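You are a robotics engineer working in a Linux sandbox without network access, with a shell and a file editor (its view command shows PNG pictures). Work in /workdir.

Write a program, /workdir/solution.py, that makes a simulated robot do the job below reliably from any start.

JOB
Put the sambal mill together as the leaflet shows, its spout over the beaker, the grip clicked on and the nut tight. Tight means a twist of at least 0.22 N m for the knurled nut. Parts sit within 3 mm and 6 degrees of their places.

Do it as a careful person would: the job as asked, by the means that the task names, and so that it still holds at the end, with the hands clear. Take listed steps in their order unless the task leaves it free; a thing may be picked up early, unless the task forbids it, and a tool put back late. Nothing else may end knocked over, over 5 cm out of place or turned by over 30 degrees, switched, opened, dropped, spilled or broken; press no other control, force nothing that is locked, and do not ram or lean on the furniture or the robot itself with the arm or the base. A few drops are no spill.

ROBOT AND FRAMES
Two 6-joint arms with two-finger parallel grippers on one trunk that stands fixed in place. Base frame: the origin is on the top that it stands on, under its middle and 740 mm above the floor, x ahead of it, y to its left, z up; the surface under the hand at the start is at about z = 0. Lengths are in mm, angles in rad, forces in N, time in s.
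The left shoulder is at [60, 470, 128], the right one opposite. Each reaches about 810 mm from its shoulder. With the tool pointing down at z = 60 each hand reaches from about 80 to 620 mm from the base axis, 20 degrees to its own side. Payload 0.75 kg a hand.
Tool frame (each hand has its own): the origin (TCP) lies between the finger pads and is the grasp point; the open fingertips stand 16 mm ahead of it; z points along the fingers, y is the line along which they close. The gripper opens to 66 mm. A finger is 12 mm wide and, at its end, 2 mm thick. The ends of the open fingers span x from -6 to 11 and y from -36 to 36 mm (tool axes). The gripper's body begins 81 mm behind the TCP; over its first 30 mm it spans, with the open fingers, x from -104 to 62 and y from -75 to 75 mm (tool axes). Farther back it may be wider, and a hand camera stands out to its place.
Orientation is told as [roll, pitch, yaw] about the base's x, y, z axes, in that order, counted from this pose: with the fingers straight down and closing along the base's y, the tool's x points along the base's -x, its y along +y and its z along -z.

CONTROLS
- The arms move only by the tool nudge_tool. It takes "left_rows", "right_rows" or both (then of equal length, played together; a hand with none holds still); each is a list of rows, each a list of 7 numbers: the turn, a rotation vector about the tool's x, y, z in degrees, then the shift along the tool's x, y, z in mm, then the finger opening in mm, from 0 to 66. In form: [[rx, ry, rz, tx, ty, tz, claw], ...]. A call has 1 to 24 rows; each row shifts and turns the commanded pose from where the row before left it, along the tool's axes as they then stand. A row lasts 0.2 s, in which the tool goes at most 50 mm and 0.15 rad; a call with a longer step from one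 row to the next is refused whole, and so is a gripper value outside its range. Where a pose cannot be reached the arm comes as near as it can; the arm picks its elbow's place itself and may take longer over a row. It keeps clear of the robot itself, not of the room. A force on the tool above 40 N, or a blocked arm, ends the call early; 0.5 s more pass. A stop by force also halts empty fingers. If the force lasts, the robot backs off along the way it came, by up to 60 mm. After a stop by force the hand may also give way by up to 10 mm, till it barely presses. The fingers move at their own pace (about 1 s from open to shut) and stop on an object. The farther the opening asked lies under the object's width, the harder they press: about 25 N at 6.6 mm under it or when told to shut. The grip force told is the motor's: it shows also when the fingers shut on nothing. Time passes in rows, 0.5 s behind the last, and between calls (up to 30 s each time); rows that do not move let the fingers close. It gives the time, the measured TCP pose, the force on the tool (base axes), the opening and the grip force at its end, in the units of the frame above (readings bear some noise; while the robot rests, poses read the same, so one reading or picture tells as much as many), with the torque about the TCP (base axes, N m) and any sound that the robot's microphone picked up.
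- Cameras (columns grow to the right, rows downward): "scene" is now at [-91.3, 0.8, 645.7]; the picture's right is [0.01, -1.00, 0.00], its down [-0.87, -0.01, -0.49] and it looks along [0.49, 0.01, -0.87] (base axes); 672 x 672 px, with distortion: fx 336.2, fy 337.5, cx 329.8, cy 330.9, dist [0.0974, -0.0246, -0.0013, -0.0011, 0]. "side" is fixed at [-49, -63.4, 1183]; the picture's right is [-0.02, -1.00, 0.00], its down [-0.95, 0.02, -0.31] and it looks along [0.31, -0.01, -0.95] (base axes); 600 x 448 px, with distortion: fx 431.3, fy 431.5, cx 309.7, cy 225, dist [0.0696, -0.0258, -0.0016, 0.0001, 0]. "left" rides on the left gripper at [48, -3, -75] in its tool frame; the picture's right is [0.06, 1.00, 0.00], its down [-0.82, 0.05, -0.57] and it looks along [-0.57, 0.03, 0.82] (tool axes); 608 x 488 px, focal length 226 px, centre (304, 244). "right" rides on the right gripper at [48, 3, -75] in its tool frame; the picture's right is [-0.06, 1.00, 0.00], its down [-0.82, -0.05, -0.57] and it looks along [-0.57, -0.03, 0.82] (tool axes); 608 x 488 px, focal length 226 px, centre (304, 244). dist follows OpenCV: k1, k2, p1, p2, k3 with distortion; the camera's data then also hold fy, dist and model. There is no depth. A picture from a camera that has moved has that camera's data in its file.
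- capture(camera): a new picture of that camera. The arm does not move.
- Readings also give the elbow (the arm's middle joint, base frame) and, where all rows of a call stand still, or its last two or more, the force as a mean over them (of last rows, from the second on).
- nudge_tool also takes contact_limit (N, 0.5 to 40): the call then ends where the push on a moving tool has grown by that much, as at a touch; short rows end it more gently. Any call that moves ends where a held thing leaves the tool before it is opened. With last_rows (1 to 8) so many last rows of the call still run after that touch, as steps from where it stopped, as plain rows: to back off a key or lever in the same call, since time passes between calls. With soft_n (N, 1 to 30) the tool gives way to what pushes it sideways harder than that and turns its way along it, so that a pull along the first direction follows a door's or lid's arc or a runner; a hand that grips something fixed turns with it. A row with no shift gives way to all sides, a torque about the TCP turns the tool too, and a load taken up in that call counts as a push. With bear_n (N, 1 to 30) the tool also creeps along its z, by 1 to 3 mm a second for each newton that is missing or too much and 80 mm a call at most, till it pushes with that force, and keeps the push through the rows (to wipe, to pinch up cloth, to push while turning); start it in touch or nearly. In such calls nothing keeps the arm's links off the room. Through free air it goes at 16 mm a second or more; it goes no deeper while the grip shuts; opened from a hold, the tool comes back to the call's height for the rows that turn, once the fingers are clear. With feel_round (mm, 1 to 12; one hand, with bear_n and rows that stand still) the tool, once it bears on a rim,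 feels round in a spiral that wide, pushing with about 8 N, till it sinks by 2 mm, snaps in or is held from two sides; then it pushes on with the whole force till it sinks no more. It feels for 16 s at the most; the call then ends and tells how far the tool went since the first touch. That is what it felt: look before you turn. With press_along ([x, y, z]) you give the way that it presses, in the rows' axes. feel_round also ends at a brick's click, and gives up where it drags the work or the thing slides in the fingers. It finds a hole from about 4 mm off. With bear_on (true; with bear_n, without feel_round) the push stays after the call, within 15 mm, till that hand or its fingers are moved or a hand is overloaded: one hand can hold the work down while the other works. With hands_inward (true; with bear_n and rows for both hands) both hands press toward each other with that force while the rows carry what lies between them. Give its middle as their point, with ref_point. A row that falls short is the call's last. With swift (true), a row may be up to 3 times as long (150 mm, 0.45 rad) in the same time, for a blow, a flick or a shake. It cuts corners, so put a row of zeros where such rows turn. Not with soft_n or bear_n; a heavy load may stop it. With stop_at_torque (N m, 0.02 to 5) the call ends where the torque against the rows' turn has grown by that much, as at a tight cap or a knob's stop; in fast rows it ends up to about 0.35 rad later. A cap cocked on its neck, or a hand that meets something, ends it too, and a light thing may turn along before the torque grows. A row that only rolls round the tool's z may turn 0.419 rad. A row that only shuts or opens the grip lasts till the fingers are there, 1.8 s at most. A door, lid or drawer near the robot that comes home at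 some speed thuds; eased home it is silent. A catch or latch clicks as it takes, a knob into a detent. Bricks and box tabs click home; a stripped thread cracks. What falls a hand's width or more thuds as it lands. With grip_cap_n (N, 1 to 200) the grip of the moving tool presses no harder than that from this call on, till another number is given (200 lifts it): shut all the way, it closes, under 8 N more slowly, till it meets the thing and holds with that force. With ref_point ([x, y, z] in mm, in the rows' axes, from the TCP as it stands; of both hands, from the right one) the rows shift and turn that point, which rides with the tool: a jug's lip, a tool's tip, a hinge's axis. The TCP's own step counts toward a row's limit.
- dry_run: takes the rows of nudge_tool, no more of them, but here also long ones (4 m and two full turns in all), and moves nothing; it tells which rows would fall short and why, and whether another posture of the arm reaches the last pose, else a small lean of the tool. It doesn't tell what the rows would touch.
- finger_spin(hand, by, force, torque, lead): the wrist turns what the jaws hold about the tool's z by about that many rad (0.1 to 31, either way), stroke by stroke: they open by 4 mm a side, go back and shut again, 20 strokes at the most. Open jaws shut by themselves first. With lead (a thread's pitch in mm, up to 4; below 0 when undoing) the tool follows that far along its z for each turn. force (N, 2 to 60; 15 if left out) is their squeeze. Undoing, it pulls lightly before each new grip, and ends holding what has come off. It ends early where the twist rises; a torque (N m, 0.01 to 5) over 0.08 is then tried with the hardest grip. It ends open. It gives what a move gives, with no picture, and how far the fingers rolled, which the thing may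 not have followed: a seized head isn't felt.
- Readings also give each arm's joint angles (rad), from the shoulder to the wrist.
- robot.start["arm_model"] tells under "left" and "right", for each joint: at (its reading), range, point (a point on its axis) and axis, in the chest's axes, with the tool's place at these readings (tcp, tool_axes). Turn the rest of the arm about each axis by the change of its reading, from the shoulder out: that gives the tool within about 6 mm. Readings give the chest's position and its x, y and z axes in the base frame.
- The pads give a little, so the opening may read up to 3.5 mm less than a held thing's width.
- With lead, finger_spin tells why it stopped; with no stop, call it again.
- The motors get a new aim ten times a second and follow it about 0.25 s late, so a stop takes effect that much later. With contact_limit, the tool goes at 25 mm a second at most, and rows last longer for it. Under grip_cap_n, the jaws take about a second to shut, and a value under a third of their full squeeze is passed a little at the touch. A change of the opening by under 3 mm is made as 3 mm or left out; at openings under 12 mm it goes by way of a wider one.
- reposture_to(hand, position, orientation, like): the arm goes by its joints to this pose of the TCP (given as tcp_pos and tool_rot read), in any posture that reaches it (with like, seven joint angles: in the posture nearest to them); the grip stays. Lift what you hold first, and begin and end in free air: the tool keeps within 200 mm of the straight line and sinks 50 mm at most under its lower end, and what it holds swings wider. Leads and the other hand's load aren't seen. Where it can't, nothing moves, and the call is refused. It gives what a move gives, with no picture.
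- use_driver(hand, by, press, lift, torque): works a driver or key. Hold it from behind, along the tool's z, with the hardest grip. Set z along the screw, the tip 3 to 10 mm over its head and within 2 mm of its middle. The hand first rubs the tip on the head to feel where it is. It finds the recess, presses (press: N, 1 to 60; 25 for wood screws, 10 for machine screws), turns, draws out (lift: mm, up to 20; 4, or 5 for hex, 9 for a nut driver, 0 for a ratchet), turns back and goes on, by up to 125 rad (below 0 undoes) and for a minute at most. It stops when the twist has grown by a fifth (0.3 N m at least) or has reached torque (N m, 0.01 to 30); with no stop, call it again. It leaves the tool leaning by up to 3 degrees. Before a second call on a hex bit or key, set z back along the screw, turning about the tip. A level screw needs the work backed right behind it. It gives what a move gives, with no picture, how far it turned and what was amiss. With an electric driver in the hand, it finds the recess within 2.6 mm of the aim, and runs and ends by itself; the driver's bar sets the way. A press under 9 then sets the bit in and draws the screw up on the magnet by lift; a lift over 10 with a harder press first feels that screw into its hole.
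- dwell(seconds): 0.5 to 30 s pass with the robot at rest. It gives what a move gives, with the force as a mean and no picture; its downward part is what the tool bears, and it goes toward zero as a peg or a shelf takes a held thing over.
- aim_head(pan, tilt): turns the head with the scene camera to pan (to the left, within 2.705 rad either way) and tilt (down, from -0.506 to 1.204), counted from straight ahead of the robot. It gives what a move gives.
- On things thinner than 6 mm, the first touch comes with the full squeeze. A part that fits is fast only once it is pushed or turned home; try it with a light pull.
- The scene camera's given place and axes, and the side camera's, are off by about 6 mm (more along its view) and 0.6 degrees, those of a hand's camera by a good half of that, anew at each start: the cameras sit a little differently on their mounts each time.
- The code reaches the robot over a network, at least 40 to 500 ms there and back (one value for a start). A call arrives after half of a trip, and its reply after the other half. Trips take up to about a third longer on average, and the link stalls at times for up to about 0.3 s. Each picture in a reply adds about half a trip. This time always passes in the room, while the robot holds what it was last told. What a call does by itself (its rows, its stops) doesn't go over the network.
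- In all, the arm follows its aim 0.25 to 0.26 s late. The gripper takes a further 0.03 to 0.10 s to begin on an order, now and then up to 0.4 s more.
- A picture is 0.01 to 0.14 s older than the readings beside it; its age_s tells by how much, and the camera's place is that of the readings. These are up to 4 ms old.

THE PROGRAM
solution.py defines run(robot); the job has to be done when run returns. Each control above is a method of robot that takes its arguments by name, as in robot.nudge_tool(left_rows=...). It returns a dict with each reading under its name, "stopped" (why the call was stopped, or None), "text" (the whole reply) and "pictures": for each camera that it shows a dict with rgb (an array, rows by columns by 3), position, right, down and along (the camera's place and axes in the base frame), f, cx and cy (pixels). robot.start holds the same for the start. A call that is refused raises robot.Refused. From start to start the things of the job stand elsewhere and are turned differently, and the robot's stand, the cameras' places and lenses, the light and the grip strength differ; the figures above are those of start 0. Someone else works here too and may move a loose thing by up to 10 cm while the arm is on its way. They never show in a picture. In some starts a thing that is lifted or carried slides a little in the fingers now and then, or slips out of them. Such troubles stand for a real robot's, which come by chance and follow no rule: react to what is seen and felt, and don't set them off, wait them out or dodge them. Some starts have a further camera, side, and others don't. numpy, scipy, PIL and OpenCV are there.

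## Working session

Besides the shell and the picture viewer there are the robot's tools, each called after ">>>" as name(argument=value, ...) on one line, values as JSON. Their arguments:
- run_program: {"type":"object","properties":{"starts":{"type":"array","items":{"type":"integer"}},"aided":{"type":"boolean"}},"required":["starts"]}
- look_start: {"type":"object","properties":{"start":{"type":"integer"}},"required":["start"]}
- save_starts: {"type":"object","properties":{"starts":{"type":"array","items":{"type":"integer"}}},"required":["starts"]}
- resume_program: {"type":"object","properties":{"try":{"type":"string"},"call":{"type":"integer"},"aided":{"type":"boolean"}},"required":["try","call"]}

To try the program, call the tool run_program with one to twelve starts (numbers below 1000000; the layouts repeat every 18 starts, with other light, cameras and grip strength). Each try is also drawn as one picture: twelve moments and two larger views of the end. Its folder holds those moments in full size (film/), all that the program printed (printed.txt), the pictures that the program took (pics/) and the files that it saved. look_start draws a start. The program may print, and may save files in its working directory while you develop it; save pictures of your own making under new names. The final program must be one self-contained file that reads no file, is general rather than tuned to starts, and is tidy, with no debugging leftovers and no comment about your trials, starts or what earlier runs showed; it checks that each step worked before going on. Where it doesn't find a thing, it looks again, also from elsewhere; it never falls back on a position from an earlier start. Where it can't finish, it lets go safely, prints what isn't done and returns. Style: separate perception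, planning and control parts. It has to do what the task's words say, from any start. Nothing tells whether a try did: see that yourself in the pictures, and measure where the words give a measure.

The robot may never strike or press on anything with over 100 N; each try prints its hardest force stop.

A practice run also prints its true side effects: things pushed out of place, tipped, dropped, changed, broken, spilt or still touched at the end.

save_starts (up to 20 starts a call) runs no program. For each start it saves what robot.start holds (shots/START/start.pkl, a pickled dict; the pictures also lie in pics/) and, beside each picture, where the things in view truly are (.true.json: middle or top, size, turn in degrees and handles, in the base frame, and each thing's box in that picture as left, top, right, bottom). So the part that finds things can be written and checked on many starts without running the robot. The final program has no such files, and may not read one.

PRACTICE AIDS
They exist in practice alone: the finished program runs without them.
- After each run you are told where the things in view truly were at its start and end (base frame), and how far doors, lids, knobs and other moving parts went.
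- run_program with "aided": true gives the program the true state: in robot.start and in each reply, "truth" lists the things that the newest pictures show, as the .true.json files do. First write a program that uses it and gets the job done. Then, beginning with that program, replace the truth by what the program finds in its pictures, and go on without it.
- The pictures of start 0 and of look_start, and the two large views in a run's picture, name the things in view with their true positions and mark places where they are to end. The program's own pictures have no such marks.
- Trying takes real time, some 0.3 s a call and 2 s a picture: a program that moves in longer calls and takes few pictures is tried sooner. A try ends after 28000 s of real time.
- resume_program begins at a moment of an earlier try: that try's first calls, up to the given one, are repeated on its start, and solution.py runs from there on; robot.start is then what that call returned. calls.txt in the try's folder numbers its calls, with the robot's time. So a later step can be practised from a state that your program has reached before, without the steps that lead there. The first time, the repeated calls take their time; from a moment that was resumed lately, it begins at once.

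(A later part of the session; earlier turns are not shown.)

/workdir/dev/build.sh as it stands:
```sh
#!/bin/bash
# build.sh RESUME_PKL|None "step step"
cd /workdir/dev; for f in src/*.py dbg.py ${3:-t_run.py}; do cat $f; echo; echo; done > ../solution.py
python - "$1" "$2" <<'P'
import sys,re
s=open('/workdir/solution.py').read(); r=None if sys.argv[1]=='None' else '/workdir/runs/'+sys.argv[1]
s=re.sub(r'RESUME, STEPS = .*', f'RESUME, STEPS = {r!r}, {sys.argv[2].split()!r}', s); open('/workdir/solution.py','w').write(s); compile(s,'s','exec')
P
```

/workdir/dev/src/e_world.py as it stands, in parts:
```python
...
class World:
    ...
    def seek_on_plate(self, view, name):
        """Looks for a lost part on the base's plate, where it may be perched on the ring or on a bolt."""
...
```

```bash
cd /workdir/dev; python final.py /tmp/clean.py; cat src/m_job.py | sed -n 1,330p
```

```text
unused: []
undefined: []
2415 lines
# ======================================================================================================
# Control: the job
# ======================================================================================================

class Seat(NamedTuple):
    """Heights of a part's underside: when it has been put on, when it comes over the spindle's or pin's tip and
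    when it meets what guides it; that guide's name, and the turn after which the part fits again (0: any)."""
    height: float
    entry: float
    tight: float
    guide: str
    period: int = 0


SEATS = {'beaker': Seat(PLATE_TOP, 15, 15, 'base'),
         'pan': Seat(FLANGE_TOP, SPINDLE_TOP, BOSS_TOP, 'base', 360),
         'stone': Seat(74, SPINDLE_TOP, BOSS_TOP, 'base', 90),
         'spacer': Seat(87, SPINDLE_TOP, SPINDLE_TOP, 'spindle'),
         'runner': Seat(97, SPINDLE_TOP, SPINDLE_TOP, 'spindle'),
         'hopper': Seat(112, SPINDLE_TOP, 118, 'runner'),
         'crank': Seat(163.3, SPINDLE_TOP, SPINDLE_TOP - 14, 'spindle', 60),
         'spring': Seat(180.5, SPINDLE_TOP, SPINDLE_TOP, 'spindle'),
         'nut': Seat(207.5, SPINDLE_TOP, SPINDLE_TOP, 'spindle'),
         'grip': Seat(175.0, 198.3, 198.3, 'crank')}
TURNS_WITH = {'crank': 'runner', 'grip': 'crank'}
WEIGHTS = {'base': {'base': 2.0}, 'spindle': {}, 'runner': {'runner': 2.0},
           'crank': {'crank': 2.0, 'base': 0.3, 'spindle': 0.3}}
SPACER_DROP, APPROACH, MILL_RADIUS = 13.0, 26.0, 55.0
NUT_HOME, NUT_PITCH, NUT_PUSH, NUT_TWIST, NUT_DRAG = 198.5, 1.5, 4.0, 0.22, 0.17
GRIP_TOP, CLICK_FORCE = 48.0, 32.0
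PARKED = {'left': frame((290, 480, 320), TOOL_DOWN), 'right': frame((290, -480, 320), TOOL_DOWN)}
SWEEP_SPOTS = ((470, 70), (120, 110), (380, 330), (160, 300))
ATTEMPTS = 10


class Job:
    """Takes the steps of the leaflet."""

    def __init__(self, robot):
        self.robot, self.world, self.head_fix = robot, World(), np.eye(4)
        self.handled, self.worked_on, self.tried = set(), set(), []
        self.arms = {side: Arm(robot, side, self.world) for side in SHOULDERS}

    # ---- getting about -----------------------------------------------------------------------------------

    def obstacles(self, *but):
        return Obstacles(self.world.things(*but), self.world.clutter)

    def travel(self, arm, pose):
        """Takes an arm to a pose by a free way; the other arm is parked first."""
        for other in self.arms.values():
            if other is not arm:
                self.park(other)
        self.route(arm, pose)

    def route(self, arm, pose):
        bulk = Bulk(max(arm.claw, arm.width), load_corners(*arm.load[:2]) if arm.load else None)
        arm.go(*find_route(arm.side, arm.joints, joints_for(arm.side, pose), bulk, self.obstacles()))

    def park(self, arm):
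        if np.linalg.norm(arm.pose[:3, 3] - PARKED[arm.side][:3, 3]) > 50:
            self.route(arm, PARKED[arm.side])

    def lift_clear(self, arm):
        """Lifts the hand straight up till it and its load are off the table or the mill."""
        spot = (arm.pose @ arm.load.pose if arm.load else arm.pose)[:2, 3]
        low = min([carry(pose, shape.cloud)[:, 2].min() for shape, pose in arm.carried()], default=arm.pose[2, 3] - 20)
        on_mill = np.linalg.norm(spot - self.world.base[:2, 3]) < 110 and low > 60
        arm.rise((SPINDLE_TOP + APPROACH if on_mill else HOVER - 20) - low, 10.0)

    # ---- looking -----------------------------------------------------------------------------------------

    def head_view(self):
        for arm in self.arms.values():
            self.park(arm)
        view = View(self.robot.capture(camera='scene')['pictures']['scene'])
        view.pose = self.head_fix @ view.pose
        return view

    def hand_view(self, arm, target, distance):
        """A picture of the target from above by this hand's camera, or None where the arm can't get there."""
        choices = viewpoints(arm.side, target, arm.mount, self.obstacles(), distance, 262)
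        if not choices:
            return None
        arm.claw = 66.0
        self.travel(arm, tool_pose(arm.side, min(choices, key=lambda joints: np.abs(joints - arm.joints).max())))
        return arm.look()

    def close_views(self, target):
        """Up to three close pictures of a spot on the table by the handier arm, from sides that lie far apart."""
        for distance in (190, 260, 330):
            options = {arm: viewpoints(arm.side, target, arm.mount, self.obstacles(), distance, 80)
                       for arm in self.arms.values()}
            arm = max(options, key=lambda arm: len(options[arm]))
            if options[arm]:
                break
        poses = [tool_pose(arm.side, joints) for joints in options[arm]]
        eyes = np.array([carry(pose, arm.mount[:3, 3]) for pose in poses]).reshape(-1, 3)
        apart, arm.claw = eyes[:, 2] + 1000, 66.0
        for _ in poses[:3]:
            choice = int(np.argmax(apart))
            self.travel(arm, poses[choice])
            yield arm.look()
            apart = np.minimum(apart, np.linalg.norm(eyes - eyes[choice], axis=1))

    def calibrate(self, arm):
        """Shows the base to the hand's camera from four postures that differ widely."""
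        world, visited = self.world, []
        middle = carry(world.base, (-20, 0, 60))
        choices = [joints for distance in (230, 300)
                   for joints in viewpoints(arm.side, middle, arm.mount, self.obstacles(), distance, 262)]
        while world.calibration.count(arm.side) < 4:
            if len(visited) > 8 or not choices:
                raise Trouble(f'the {arm.side} camera does not find the base')
            apart = [min(np.linalg.norm((joints - other) * (3, 3, 3, 1, 2, 0.5)) for other in visited) if visited
                     else -np.abs(joints - arm.joints).max() for joints in choices]
            visited.append(choices[int(np.argmax(apart))])
            self.travel(arm, tool_pose(arm.side, visited[-1]))
            view, rough = arm.look(), world.calibration.count(arm.side) < 2
            doubt = doubt_from_camera(view.pose, world.base, *((10, 2.5) if rough else (4, 1)))
            fit = world.sight_mill(view, world.base, doubt, 70 if rough else 18)
            if fit and fit.length > 400:
                world.calibration.add(arm.side, arm.joints, arm.mount, view, fit)

    def get_bearings(self):
        """Finds the base and the leaflet, and calibrates both arms and the head camera on the base."""
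        head, world = self.head_view(), self.world
        if not world.find_mill(head):
            raise Trouble('the base is not to be seen')
        seen = world.base
        for arm in self.arms.values():
            self.calibrate(arm)
        fit = fit_shape(head, world.mill(), seen, doubt_from_camera(head.pose, world.base, 7, 0.6), ROBOT_BODY,
                        prior=world.base)
        self.head_fix = world.base @ inverse(fit.pose)

    def survey_table(self):
        world, view = self.world, self.head_view()
        world.survey(view, [part for part in SEATS if part not in world.fitted], True)
        world.clutter = find_clutter(view, world.things())

    def locate(self, name):
        """Looks for a part from the head, then on the mill if it has been handled, then all over the table."""
        world = self.world
        self.survey_table()
        if name not in world.loose:
            world.astray.add(name)
            if name in self.handled:
                self.seek_on_mill(name)
        for (arm, sign), (x, y) in product(zip(self.arms.values(), (1, -1)), SWEEP_SPOTS):
            if name in world.astray and name not in world.loose:
                view = self.hand_view(arm, np.array([x, sign * y, 0.0]), 330)
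                if view:
                    world.survey(view, [name], False)
        if name in world.astray:
            if name not in world.loose:
                raise Trouble(f'the {name} is nowhere to be seen')
            world.sight_fall(self.close_views(middle_of(name, world.loose[name])), name)

    def mill_view(self, spot):
        """A picture from above of a point given in the base's frame, and the base's pose as that picture has it."""
        spot = carry(self.world.base, spot)
        for arm in sorted(self.arms.values(), key=lambda arm: np.linalg.norm(SHOULDERS[arm.side] - spot)):
            view = self.hand_view(arm, spot, 170)
            if view:
                return view, self.sight_mill(arm, view).pose
        raise Trouble('neither hand can look at the mill')

    def seek_on_mill(self, name):
        """Looks whether a part that was lost has come to lie on the mill, and notes it if so."""
        place = self.places(name)[0]
        view, base = self.mill_view(carry(place, UP * 10))
        if name not in ROUND:
            self.world.fitted[name] = place
            self.world.sight_turn(view, name, base, 180)
            place = self.world.fitted.pop(name)
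        self.note_placed(view, name, base, place)
        if name in self.world.astray:
            self.world.seek_on_plate(view, name)

    def note_placed(self, view, name, base, place):
        """Notes a part as fitted where the picture shows it in its place, or as loose where it is stuck near it."""
        fit = self.world.sight_fitted(view, name, base, place)
        miss = step_between(place, fit.pose)
        say('PLACED', name, fit.score, miss)
        if fit.score < 0.4:
            self.world.astray.add(name)
            return
        if np.linalg.norm(miss[:2]) < 3.5 and miss[2] < 6 and np.linalg.norm(miss[3:5]) < 7:
            self.world.fitted[name] = standing(*place[:3, 3], yaw_of(fit.pose))
        else:
            self.world.loose[name] = self.world.base @ fit.pose
        self.world.astray.discard(name)

    def sight_load(self, arm, view, doubt=(0.7, 0.3, 0.7, 0.7, 1.2, 0.7), needed=True):
        """Fits the part in the fingers anew."""
        name, held, _ = arm.load
        fit = seek_held(view, name, arm.pose, held, doubt, [(self.world.mill(), self.world.base)])
        say('held', name, fit.score, fit.length, step_between(arm.pose @ held, fit.pose))
        show(view, name, fit.pose, self.world.standing_fast())
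        if fit.score > (0.3 if needed else 0.5):
            arm.load = arm.load._replace(pose=inverse(arm.pose) @ fit.pose)
        elif needed:
            raise Trouble(f'the {name} does not sit in the fingers as it should')

    def sight_mill(self, arm, view, before=None, guide='spindle'):
        """The mill's fit as this hand sees it from here, building on a fit made close by."""
        pose = before.pose if before else self.world.base
        doubt = 2 * before.covariance + doubt_from_camera(view.pose, pose, 0.4, 0.1) if before else \
            doubt_from_camera(view.pose, pose, 2.0, 0.5)
        fit = self.world.sight_mill(view, pose, doubt, 3 if before else 8, arm.carried(), **WEIGHTS[guide])
        return fit or Fit(pose, 0.0, 0.0, doubt)

    # ---- taking ------------------------------------------------------------------------------------------

    def places(self, name):
        """Each pose in the base's frame in which the part may be put on."""
        seat, fitted = SEATS[name], self.world.fitted
        place = frame((RING_X * (name == 'beaker'), 0, seat.height))
        if name == 'crank':
            place = standing(0, 0, seat.height, yaw_of(fitted['runner']) + 30)
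        if name == 'grip':
            place = frame(carry(fitted['crank'], (CRANK_LENGTH, 0, seat.height - SEATS['crank'].height)))
        return spun(place, range(0, 360, seat.period or 15))

    def approach(self, name, plan):
        """Plans the part's move and looks at it from above, till plan and picture agree. A part that has fallen
        over is to be tipped back first."""
        world, tried = self.world, self.tried
        world.astray.add(name)
        for _ in range(3):
            planned = world.loose[name]
            move = (plan_righting if fall_of(name, planned) else plan)(name, planned, self.obstacles(name), tried)
            say('plan', name, move.side, move.cost, move.final, joints_for(move.side, planned @ move.hold.pose),
                joints_for(move.side, move.goal @ move.hold.pose), move.hold[1:4], move.hold.fall)
            arm, hand = self.arms[move.side], planned @ move.hold.pose
            arm.claw, self.tried = move.hold.opening, tried + [hand]
            shown = partial(arm.would_show, carry(planned, SHAPES[name].cloud))
            self.travel(arm, lookout(arm.side, hand, LOOKS[name][1], shown, self.obstacles()))
            world.sight_loose(arm.look(), name, 25)
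            change = step_between(planned, world.loose[name])
            if np.linalg.norm(change[:2]) < 9 and abs(change[5]) < 8:
                break
        return move

    def take(self, arm, name, hold):
        """Grasps a part with this hold and lifts it."""
        world = self.world
        self.route(arm, shifted(world.loose[name] @ hold.pose, UP * 45))
        arm.reach(shifted(world.loose[name] @ hold.pose, UP * 30))
        world.sight_loose(arm.look(), name, 5)
        pose = world.loose[name]
        target = carry(pose @ hold.pose, FINGERTIPS)
        if arm.descend(FINGERTIPS, target) > 6:
            raise Trouble(f'something is in the way of the fingers at the {name}')
        arm.ease_off()
        say('at', target - carry(arm.pose, FINGERTIPS), step_between(arm.pose, pose @ hold.pose)[3:])
        held = inverse(arm.pose) @ pose
        held[1, 3] = inverse(hold.pose)[1, 3]
        arm.grip(0.0)
        say('width', arm.width, arm.read('grip_force'))
        if not max(hold.width - 5, 0.8) < arm.width < hold.width + 6:
            raise Trouble(f'the fingers missed the {name}')
        arm.load = Load(name, held, hold)
        self.handled.add(name)
        for either in self.arms.values():
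            either.clicked = False
        del world.loose[name]
        away = carry(pose, SHAPES[name].cloud)[:, :2] - world.base[:2, 3]
        overhang = MILL_RADIUS + 12 - np.linalg.norm(away, axis=1).min()
        if 'pan' in world.fitted and 0 < overhang < 25:
            arm.glide(UP * 12)
            arm.glide(np.r_[unit(away.mean(0)) * (overhang + 4), 0])
        self.lift_clear(arm)
        self.sight_load(arm, arm.look(), (1.5, 0.6, 1.5, 1.5, 2.5, 1.5))

    # ---- placing -----------------------------------------------------------------------------------------

    def bring_over(self, arm, place):
        """Brings the load over its place on the mill and looks at both; gives the mill's fit and the place."""
        name, seat, world, mill = arm.load.name, SEATS[arm.load.name], self.world, None

        def above(base):
            return base @ shifted(place, UP * (seat.entry + APPROACH - place[2, 3])) @ inverse(arm.load.pose)

        shifts = [np.zeros(3)]
        if seat.guide in ('spindle', 'crank'):
            shifts = side_looks(arm.side, arm.view, arm.mount, above(world.base), arm.load,
                                carry(world.base, np.r_[place[:2, 3], seat.entry]), self.obstacles())
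        for shift in shifts:
            hand = shifted(above(mill.pose if mill else world.base), shift)
            if joint_room(joints_for(arm.side, hand)) < -4:
                raise Trouble(f'the {name} has turned too far in the fingers')
            if mill is None:
                self.travel(arm, shifted(hand, UP * 6))
            arm.reach(hand)
            view = arm.look()
            self.sight_load(arm, view)
            if name == 'grip' and mill is None:
                world.sight_turn(view, 'crank', self.sight_mill(arm, view).pose, 10, arm.carried())
                place = frame(self.places(name)[0][:3, 3], place[:3, :3])
            mill = self.sight_mill(arm, view, mill, seat.guide)
        hand = above(mill.pose)
        say('over', step_between(arm.pose, hand))
        if np.linalg.norm(step_between(arm.pose, hand)[3:]) > 1.2:
            arm.reach(hand)
        arm.glide((hand - arm.pose)[:3, 3] * (1, 1, 0))
        return mill, place

    def work_down(self, arm, target, enough, push=3.5):
        """Lowers the load toward the target, wiggling it where it sticks; tells whether it came near enough."""
        origin, keyed = arm.load.pose[:3, 3], bool(SEATS[arm.load.name].period)
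        left = arm.descend(origin, target, False, push, 4.0)
        for radius, twist in ((3.5, 5.0), (4.5, 8.0), (5.5, 13.0)):
            say('left', left - enough, arm.read('contact_force'))
            if left < enough:
                break
            arm.wiggle(origin, radius, twist * keyed)
            left = arm.descend(origin, target, False, push, 4.0)
        return left < enough

    def thread_on(self, arm, place, mill):
        """Brings the load onto what guides it; tells whether it went on."""
        seat = SEATS[arm.load.name]

        def spot(height):
            return carry(mill.pose, np.r_[place[:2, 3], height])

        if seat.entry - seat.tight > APPROACH:
            if arm.descend(arm.load.pose[:3, 3], spot(seat.tight + APPROACH), stride=14.0) > 5:
```

```bash
cd /workdir/dev; cat src/m_job.py | sed -n 330,610p
```

```text
            if arm.descend(arm.load.pose[:3, 3], spot(seat.tight + APPROACH), stride=14.0) > 5:
                return False
            view = arm.look()
            self.sight_load(arm, view)
            mill.covariance = mill.covariance + doubt_from_camera(view.pose, mill.pose, 0.5, 0.1)
            mill.pose = self.sight_mill(arm, view, mill, seat.guide).pose
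        arm.descend(arm.load.pose[:3, 3], spot(seat.tight + 0.5))
        say('aimed', step_between(arm.pose @ arm.load.pose, mill.pose @ frame(np.r_[place[:2, 3], seat.tight], place[:3, :3])))
        depth = min(8.0, seat.tight - seat.height)
        return self.work_down(arm, spot(seat.tight - depth - 1), 1 + depth / 2)

    def seat(self, arm, place, mill):
        """Slides the load down to its place; tells whether it is found to sit there."""
        name, origin, height = arm.load.name, arm.load.pose[:3, 3], mill.pose[2, 3] / 2 + place[2, 3]
        leeway = np.clip((SEATS[name].tight - SEATS[name].height) / 2, 3.5, 7.0)
        bottom = np.r_[carry(arm.pose, origin)[:2], height]
        if name == 'spacer':
            return arm.descend(origin, bottom + UP * (SPACER_DROP + 3), push=8.0, stride=14.0) < 8
        arm.descend(origin, bottom + UP * (16 if name == 'crank' else 4), push=8.0, stride=14.0)
        self.work_down(arm, bottom - UP * 5, 5 + 0.7 * leeway, 3.5 if arm.load.hold.width < 5 else 5.0)
        if name != 'spring':
            self.sight_load(arm, arm.look(), (1.5, 0.5, 1.5, 2, 3, 1.5), False)
        pose = arm.pose @ arm.load.pose
        arm.ease_off()
        say('SEAT', name, pose[2, 3] - height, step_between(mill.pose @ place, pose))
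        return pose[2, 3] - height < leeway and (angle_between(pose[:3, 2], UP) < 6 or name not in ('beaker', 'hopper'))

    def let_go(self, arm):
        """Opens the fingers and lifts the hand off; from a part that was tipped back they are drawn out first."""
        hold, arm.load = arm.load.hold, None
        arm.grip(hold.let_go)
        if hold.fall:
            arm.glide(-25 * arm.pose[:3, 2], 5.0)
        self.lift_clear(arm)

    def put(self, arm, goal):
        """Fits the load to the mill and looks whether it has stayed in place."""
        name, world = arm.load.name, self.world
        place = min(self.places(name), key=lambda other: abs(wrap(yaw_of(world.base @ other) - yaw_of(goal))))
        for _ in range(3):
            mill, place = self.bring_over(arm, place)
            if self.thread_on(arm, place, mill) and self.seat(arm, place, mill):
                break
            self.lift_clear(arm)
        else:
            self.tried.append(goal @ arm.load.hold.pose)
            raise Trouble(f'the {name} does not go on')
        place = world.fitted[name] = standing(*place[:3, 3], yaw_of(inverse(mill.pose) @ arm.pose @ arm.load.pose))
        self.let_go(arm)
        for step in (45, 25):
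            back = shifted(arm.pose, -unit(arm.pose[:3, 2] * (1, 1, 0)) * step)
            if is_free(arm.side, back, arm.claw, self.obstacles(), 14):
                self.route(arm, back)
                break
        view = arm.look()
        base = self.sight_mill(arm, view).pose
        del world.fitted[name]
        self.note_placed(view, name, base, place)

    def set_down(self, arm, goal):
        """Puts the load on the table: level where the hand can turn so, else with the hand as it took it."""
        name, held, hold = arm.load
        if not Access(self.obstacles(), HOVER, 3.0).rate(arm.side, goal @ inverse(held), hold.let_go):
            held = inverse(hold.pose)
        self.travel(arm, shifted(goal @ inverse(held), UP * (HOVER - 20)))
        arm.descend(held[:3, 3], goal[:3, 3] + UP * 4, stride=14.0)
        arm.descend(held[:3, 3], goal[:3, 3] - UP * 8, False)
        arm.ease_off()
        self.world.loose[name] = goal
        if not hold.fall:
            self.world.astray.discard(name)
        self.let_go(arm)

    # ---- the steps ---------------------------------------------------------------------------------------

    def handle(self, name, plan):
        """Takes a part and makes the move that the planner gives for it."""
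        move = self.approach(name, plan)
        arm = self.arms[move.side]
        self.take(arm, name, move.hold)
        (self.put if move.final else self.set_down)(arm, move.goal)

    def make_room(self):
        """Lays aside each part that would be out of reach once the pan and the hopper are on the mill."""
        world, order = self.world, list(SEATS)
        self.survey_table()
        for index, name in enumerate(order):
            built = [(SHAPES[part], shifted(world.base, UP * SEATS[part].height))
                     for part in ('pan', 'hopper') if part in order[:index]]
            later = Obstacles(world.things(*order[:index + 1]) + built, world.clutter)
            if name in world.loose and name not in world.astray and \
                    would_be_shut_in(name, world.loose[name], self.obstacles(name), later):
                self.handle(name, plan_shift)

    def fit(self, name):
        """Puts a part on the mill, if need be by way of a handier place on the table."""
        world, seat, drop = self.world, SEATS[name], SPACER_DROP * (name == 'spacer')
        if meets_robot(name, world.base @ self.places(name)[0]):
            raise Hopeless(f"the {name}'s place is taken up by the robot's own body")
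        for _ in range(4):
            if name not in world.fitted:
                if name in TURNS_WITH:
                    view, base = self.mill_view(UP * SEATS['spring'].height)
                    world.sight_turn(view, TURNS_WITH[name], base, 30 if name == 'crank' else 180)
                self.locate(name)
            if name not in world.fitted:
                goals = [(0.0, shifted(world.base @ place, UP * drop)) for place in self.places(name)]
                self.handle(name, partial(plan_move, goals=goals, rise=seat.entry + APPROACH + 6 - seat.height - drop))
        if name not in world.fitted:
            raise Trouble(f'the {name} does not stay in its place')
        self.tried.clear()

    def work_on(self, name):
        """Where a hand has been at a fitted part before, looks whether it is still there and fits it anew if not."""
        if name in self.worked_on and name in self.world.fitted:
            place = self.world.fitted[name]
            view, base = self.mill_view(carry(place, UP * 10))
            del self.world.fitted[name]
            self.note_placed(view, name, base, place)
        self.fit(name)
        self.worked_on.add(name)

    def idle_stroke(self, arm, poses):
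        """The torques that the joints' own friction shows at every second pose of a stroke with open fingers."""
        arm.reach(poses[0])
        torques = []
        for last in range(2, len(poses), 2):
            arm.sweep(poses[last - 2:last + 1])
            torques.append(arm.read('torque')[2])
        arm.sweep(poses[::-1])
        return torques

    def turn_nut(self, arm, poses, idle, push):
        """One stroke; gives the twist at every second pose. Slipping fingers stray from the nut, which ends it.
        A push is raised as far as is needed to keep the nut down on the thread."""
        arm.reach(poses[0])
        level = arm.pose[2, 3]
        arm.grip(0.0)
        if abs(arm.width - NUT_WIDTH) > 4:
            raise Trouble('the fingers missed the nut')
        offset, twists = step_between(arm.pose, poses[0]), []
        for last, friction in zip(range(2, len(poses), 2), idle):
            ran = arm.sweep(poses[last - 2:last + 1], push)
            twists.append(arm.read('torque')[2] - friction)
            if push and arm.pose[2, 3] > level + 1:
                push = min(push + 2.0, 11.0)
            stray = np.linalg.norm((step_between(arm.pose, poses[last]) - offset)[:2])
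            say('  piece', twists[-1], stray, arm.pose[2, 3] - level, push, arm.width, arm.read('contact_force'), level=2)
            hard = np.count_nonzero(np.greater(twists, NUT_DRAG))
            if not ran or hard > 3 or stray > (4.5 if hard else 11):
                break
        arm.grip(NUT_WIDTH + 14)
        if ran and stray < 11:
            arm.sweep(poses[last::-1])
        else:
            arm.rise(25)
            self.route(arm, shifted(poses[0], UP * 25))
        return twists

    def tighten(self):
        """Screws the nut down and turns on till it has withstood more than the twist asked for in several strokes."""
        self.work_on('nut')
        world = self.world
        stroke = plan_stroke(carry(world.base, UP * SPINDLE_TOP), self.obstacles('nut'))
        arm, height = self.arms[stroke.side], world.fitted['nut'][2, 3]
        poses = stroke.poses(carry(world.base, UP * (height + 40)))
        arm.claw = NUT_WIDTH + 14
        self.travel(arm, poses[len(poses) // 2])
        base = self.sight_mill(arm, arm.look()).pose
        poses = stroke.poses(carry(base, UP * (height + 25)))
        self.route(arm, poses[0])
        idle, peaks = np.mean([self.idle_stroke(arm, poses) for _ in range(2)], 0), []
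        say('idle', idle)
        for _ in range(int(1.5 * (SEATS['nut'].height - NUT_HOME) / NUT_PITCH * 360 / (15 * len(idle))) + 14):
            starting = height > SEATS['nut'].height - 1.5 * NUT_PITCH
            twists = self.turn_nut(arm, stroke.poses(carry(base, UP * height)), idle, NUT_PUSH * starting)
            say('stroke', height, np.array(twists))
            height = max(height - NUT_PITCH * 15 / 360 * np.count_nonzero(np.less(twists, NUT_TWIST)), NUT_HOME)
            world.fitted['nut'] = frame(UP * height)
            peaks = peaks + [max(twists)] if twists[-1] > NUT_DRAG or len(twists) < len(idle) else []
            if np.count_nonzero(np.greater(peaks, NUT_TWIST + 0.07)) > 4 or len(peaks) > 11:
                break
        self.lift_clear(arm)
        say('TWIST', np.array(peaks), level=0)
        if np.count_nonzero(np.greater(peaks, NUT_TWIST + 0.02)) < 2:
            raise Trouble('the nut does not get tight')
        if height > NUT_HOME + 2.5:
            raise Trouble('the nut has jammed above its place')

    def click_on(self):
        """Presses on the grip with shut fingers, ever harder, till it is heard to click."""
        self.work_on('grip')
        world, place = self.world, self.world.fitted['grip']
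        if any(arm.clicked for arm in self.arms.values()):
            return
        top = carry(world.base @ place, UP * GRIP_TOP)
        side, pose = plan_press(top, self.obstacles())
        arm, tips = self.arms[side], carry(inverse(pose), top)
        arm.claw = 66.0
        self.travel(arm, shifted(pose, UP * 45))
        arm.reach(shifted(pose, UP * 30))
        view = arm.look()
        base = self.sight_mill(arm, view, guide='crank').pose
        fit = world.sight_fitted(view, 'grip', base, place)
        top = carry(base @ (fit.pose if fit.score > 0.4 else place), UP * GRIP_TOP)
        arm.grip(0.0)
        arm.descend(tips, top + UP * 2)
        arm.descend(tips, top - UP * 12, False)
        force = 0.0
        while force < CLICK_FORCE and not arm.clicked and carry(arm.pose, tips)[2] > top[2] - 14:
            force += 4.0
            ran = arm.press(tips, 4.0)
            say('press', force, arm.read('contact_force'), carry(arm.pose, tips) - top, arm.clicked)
            if not ran:
                force = 0.0
                break
        arm.press(tips, -force)
        arm.rise(40)
        if not arm.clicked:
            raise Trouble('the grip has not clicked')

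    def recover(self):
        """Puts down what the hands hold and lifts them clear."""
        for arm in self.arms.values():
            if not arm.load and arm.claw < arm.width + 3:
                arm.grip(min(arm.width + 14, 66.0))
            self.lift_clear(arm)
            if arm.load:
                name, _, hold = arm.load
                self.set_down(arm, resting_place(arm.side, name, hold, self.obstacles(), arm.pose[:2, 3]))

    def persist(self, step):
        """Takes a step, starting over where it does not work out."""
        for attempt in range(ATTEMPTS):
            try:
                if attempt:
                    self.recover()
                return step()
            except (Trouble, self.robot.Refused) as trouble:
                print(f'Setback: {trouble}.')
                say('TROUBLE', trouble)
                post_mortem(self, f't{STATE["calls"]}', False)  # DEV
                last = trouble
        raise Hopeless(last)

    def withdraw(self):
        """Lets go of everything, as gently as can be, and parks both arms."""
        for step in (self.recover, *(partial(self.retire, arm) for arm in self.arms.values())):
            try:
                step()
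            except (Trouble, self.robot.Refused) as trouble:
                print(f'While withdrawing: {trouble}.')

    def retire(self, arm):
        if arm.load:
            self.let_go(arm)
        self.park(arm)

    def steps(self):
        """The leaflet's steps in their order, by name."""
        steps = {'find the base': self.get_bearings, 'make room': self.make_room}
        for name in SEATS:
            steps[f'fit the {name}'] = partial(self.fit, name)
            if name == 'nut':
                steps['tighten the nut'] = self.tighten
        return {**steps, 'click the grip on': self.click_on}


def run(robot):
    job = Job(robot)
    left = job.steps()
    try:
        for name, step in list(left.items()):
            job.persist(step)
            del left[name]
        print('The mill is put together.')
    except Exception as trouble:
        print(f'Stopped: {trouble}. Not done: {", ".join(left)}.')
    job.withdraw()
```

```bash
cd /workdir/dev; cp -r src src_ctx11a
./build.sh None ""; ls ../runs | tail -5; cat t_run.py; cat dbg.py
```

```text
048_start67
048_start68
048_start69
048_start70
048_start71
RESUME, STEPS = None, []
def run(robot):
    robot = Rec(robot); STATE['quiet'] = 1; job = None
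    try:
        job = restore(robot, RESUME) if RESUME else Job(robot)
        steps = list(job.steps().items()); tags = [n.split()[0] if n.split()[0] != 'fit' else n.split()[-1] for n, _ in steps]
        first = tags.index(STEPS[0]) if STEPS else 0; last = tags.index(STEPS[-1]) if len(STEPS) > 1 else len(tags)
        if RESUME and any(a.load for a in job.arms.values()) or RESUME and '/ck_t' in RESUME and 'tighten' not in RESUME: job.recover()
        done = []
        for tag, (name, step) in list(zip(tags, steps))[first:last + 1]:
            job.persist(step); checkpoint(job, tag); robot.save(); done.append(f"{tag}@{STATE['calls']}")
            if tag == 'find': say('cal', job.world.calibration.state, [step_between(a.told_mount, a.mount) for a in job.arms.values()])
        job.withdraw()
    except Exception:
        post_mortem(job)
    print(' '.join(done)); robot.save()
import pickle, glob, os, time, traceback
from PIL import Image, ImageDraw
np.set_printoptions(suppress=True, precision=2, linewidth=200)
STATE = {'calls': 0, 'rec': None, 'log': None}
def say(*a, level=1):
    t = f"[{STATE['calls']}] " + ' '.join(f'{x:.2f}' if isinstance(x, (float, np.floating)) else ' '.join(str(np.array(x)).split()) if isinstance(x, np.ndarray) or (isinstance(x, list) and x and not isinstance(x[0], tuple)) else str(x) for x in a)
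    if STATE['log'] is None: STATE['log'] = open('log.txt', 'w')
    STATE['log'].write(t + '\n'); STATE['log'].flush()
    if level == 0: print(t)
def show(view, name, pose, others=(), fitted=None):
    os.makedirs('fits', exist_ok=True)
    k = 0
    while os.path.exists(f"fits/{STATE['calls']:04d}_{k}_{name}.pkl"): k += 1
    names = {id(s): n for n, s in SHAPES.items()}
    pickle.dump(dict(pic=STATE.get('pic'), truth=STATE.get('truth'), cam=view.pose, blocked=np.packbits(view.blocked), name=name, pose=pose, fitted=fitted, others=[(names[id(s)], p) for s, p in others if id(s) in names]), open(f"fits/{STATE['calls']:04d}_{k}_{name}.pkl", 'wb'))
class Rec:
    def __init__(s, robot):
        s._r = robot; s.start = robot.start; s.Refused = robot.Refused; s.log = [('start', {}, s._strip(robot.start))]; STATE['rec'] = s
    def _strip(s, r):
        r = dict(r); r['pictures'] = {k: {a: b for a, b in v.items() if a != 'rgb'} for k, v in r.get('pictures', {}).items()}; return r
    def __getattr__(s, n):
        f = getattr(s._r, n)
        def g(**kw):
            r = f(**kw); s.log.append((n, kw, s._strip(r))); STATE['calls'] += 1
            if n == 'capture':
                STATE['pic'] = os.path.abspath(max(glob.glob(f"pics/*_{kw['camera']}.png"), key=lambda f: int(f[5:].split('_')[0]), default='')); STATE['truth'] = r.get('truth')
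            elif r.get('stopped') or 'short' in r['text'] or any(w in r['text'].lower() for w in ('heard',)): say('TEXT', r.get('stopped'), '|', ' / '.join(l for l in r['text'].split('\n') if not l.startswith(('left', 'right', 'chest', 'head ', 'time')))[:400])
            return r
        return g
    def save(s): pickle.dump(s.log, open('log.pkl', 'wb'))
def checkpoint(job, tag):
    w = dict(job.world.__dict__); w['calibration'] = w['calibration'].__dict__; w['furniture'] = [p for _, p in w['furniture'][len(ROBOT_BODY):]]
    def arm(a):
        d = {k: v for k, v in a.__dict__.items() if k not in ('robot', 'world')}; d['reply'] = STATE['rec']._strip(a.reply)
        d['view'] = a.view and {k: v for k, v in a.view.__dict__.items() if k != '_slopes'}; d['load'] = a.load and (*a.load[:2], (*a.load[2][:4], a.load[2][4] and tuple(a.load[2][4]))); return d
    d = dict(job={k: v for k, v in job.__dict__.items() if k not in ('robot', 'arms', 'world')}, world=w, calls=STATE['calls'], arms={s: arm(a) for s, a in job.arms.items()})
    pickle.dump(d, open(f'ck_{tag}.pkl', 'wb')); say('CHECKPOINT', tag, STATE['calls'], level=STATE.get('quiet', 0))
def restore(robot, path):
    d = pickle.load(open(path, 'rb')); job = Job.__new__(Job); job.handled, job.worked_on, job.tried = set(), set(), []; job.__dict__.update(d['job']); job.robot = robot
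    w = job.world = World(); w.__dict__.update(d['world']); w.calibration = Calibration.__new__(Calibration); w.calibration.__dict__.update(d['world']['calibration'])
    w.furniture = ROBOT_BODY + [(SHAPES['leaflet'], p) for p in w.furniture]; job.arms = {}
    for s, v in d['arms'].items():
        a = Arm.__new__(Arm); a.unsure = a.clicked = False; a.__dict__.update(v); a.mounts = [(1.0, v['mount'])] * 6 if 'mount' in v else a.mounts; a.robot = robot; a.world = w; job.arms[s] = a; a.load = a.load and Load(*a.load[:2], Hold(*a.load[2][:4], *[f and Fall(*f) for f in a.load[2][4:]]))
        if a.view: x = View.__new__(View); x.__dict__.update(a.view); x._slopes = {}; a.view = x
    STATE['calls'] = d['calls']; return job
def post_mortem(job, tag='fail', loud=True):
    import sys
    tb, frames = sys.exc_info()[2], []
    while tb:
        frames.append((tb.tb_frame.f_code.co_name, tb.tb_lineno, {k: v for k, v in tb.tb_frame.f_locals.items() if isinstance(v, (np.ndarray, float, int, str))})); tb = tb.tb_next
    pickle.dump(frames, open(f'pm_{tag}.pkl', 'wb')); STATE['quiet'] = 1; checkpoint(job, tag)
    say(' > '.join(f'{n}:{l}' for n, l, _ in frames[1:]), repr(sys.exc_info()[1]), level=0 if loud else 1); say(traceback.format_exc(), level=2)
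```

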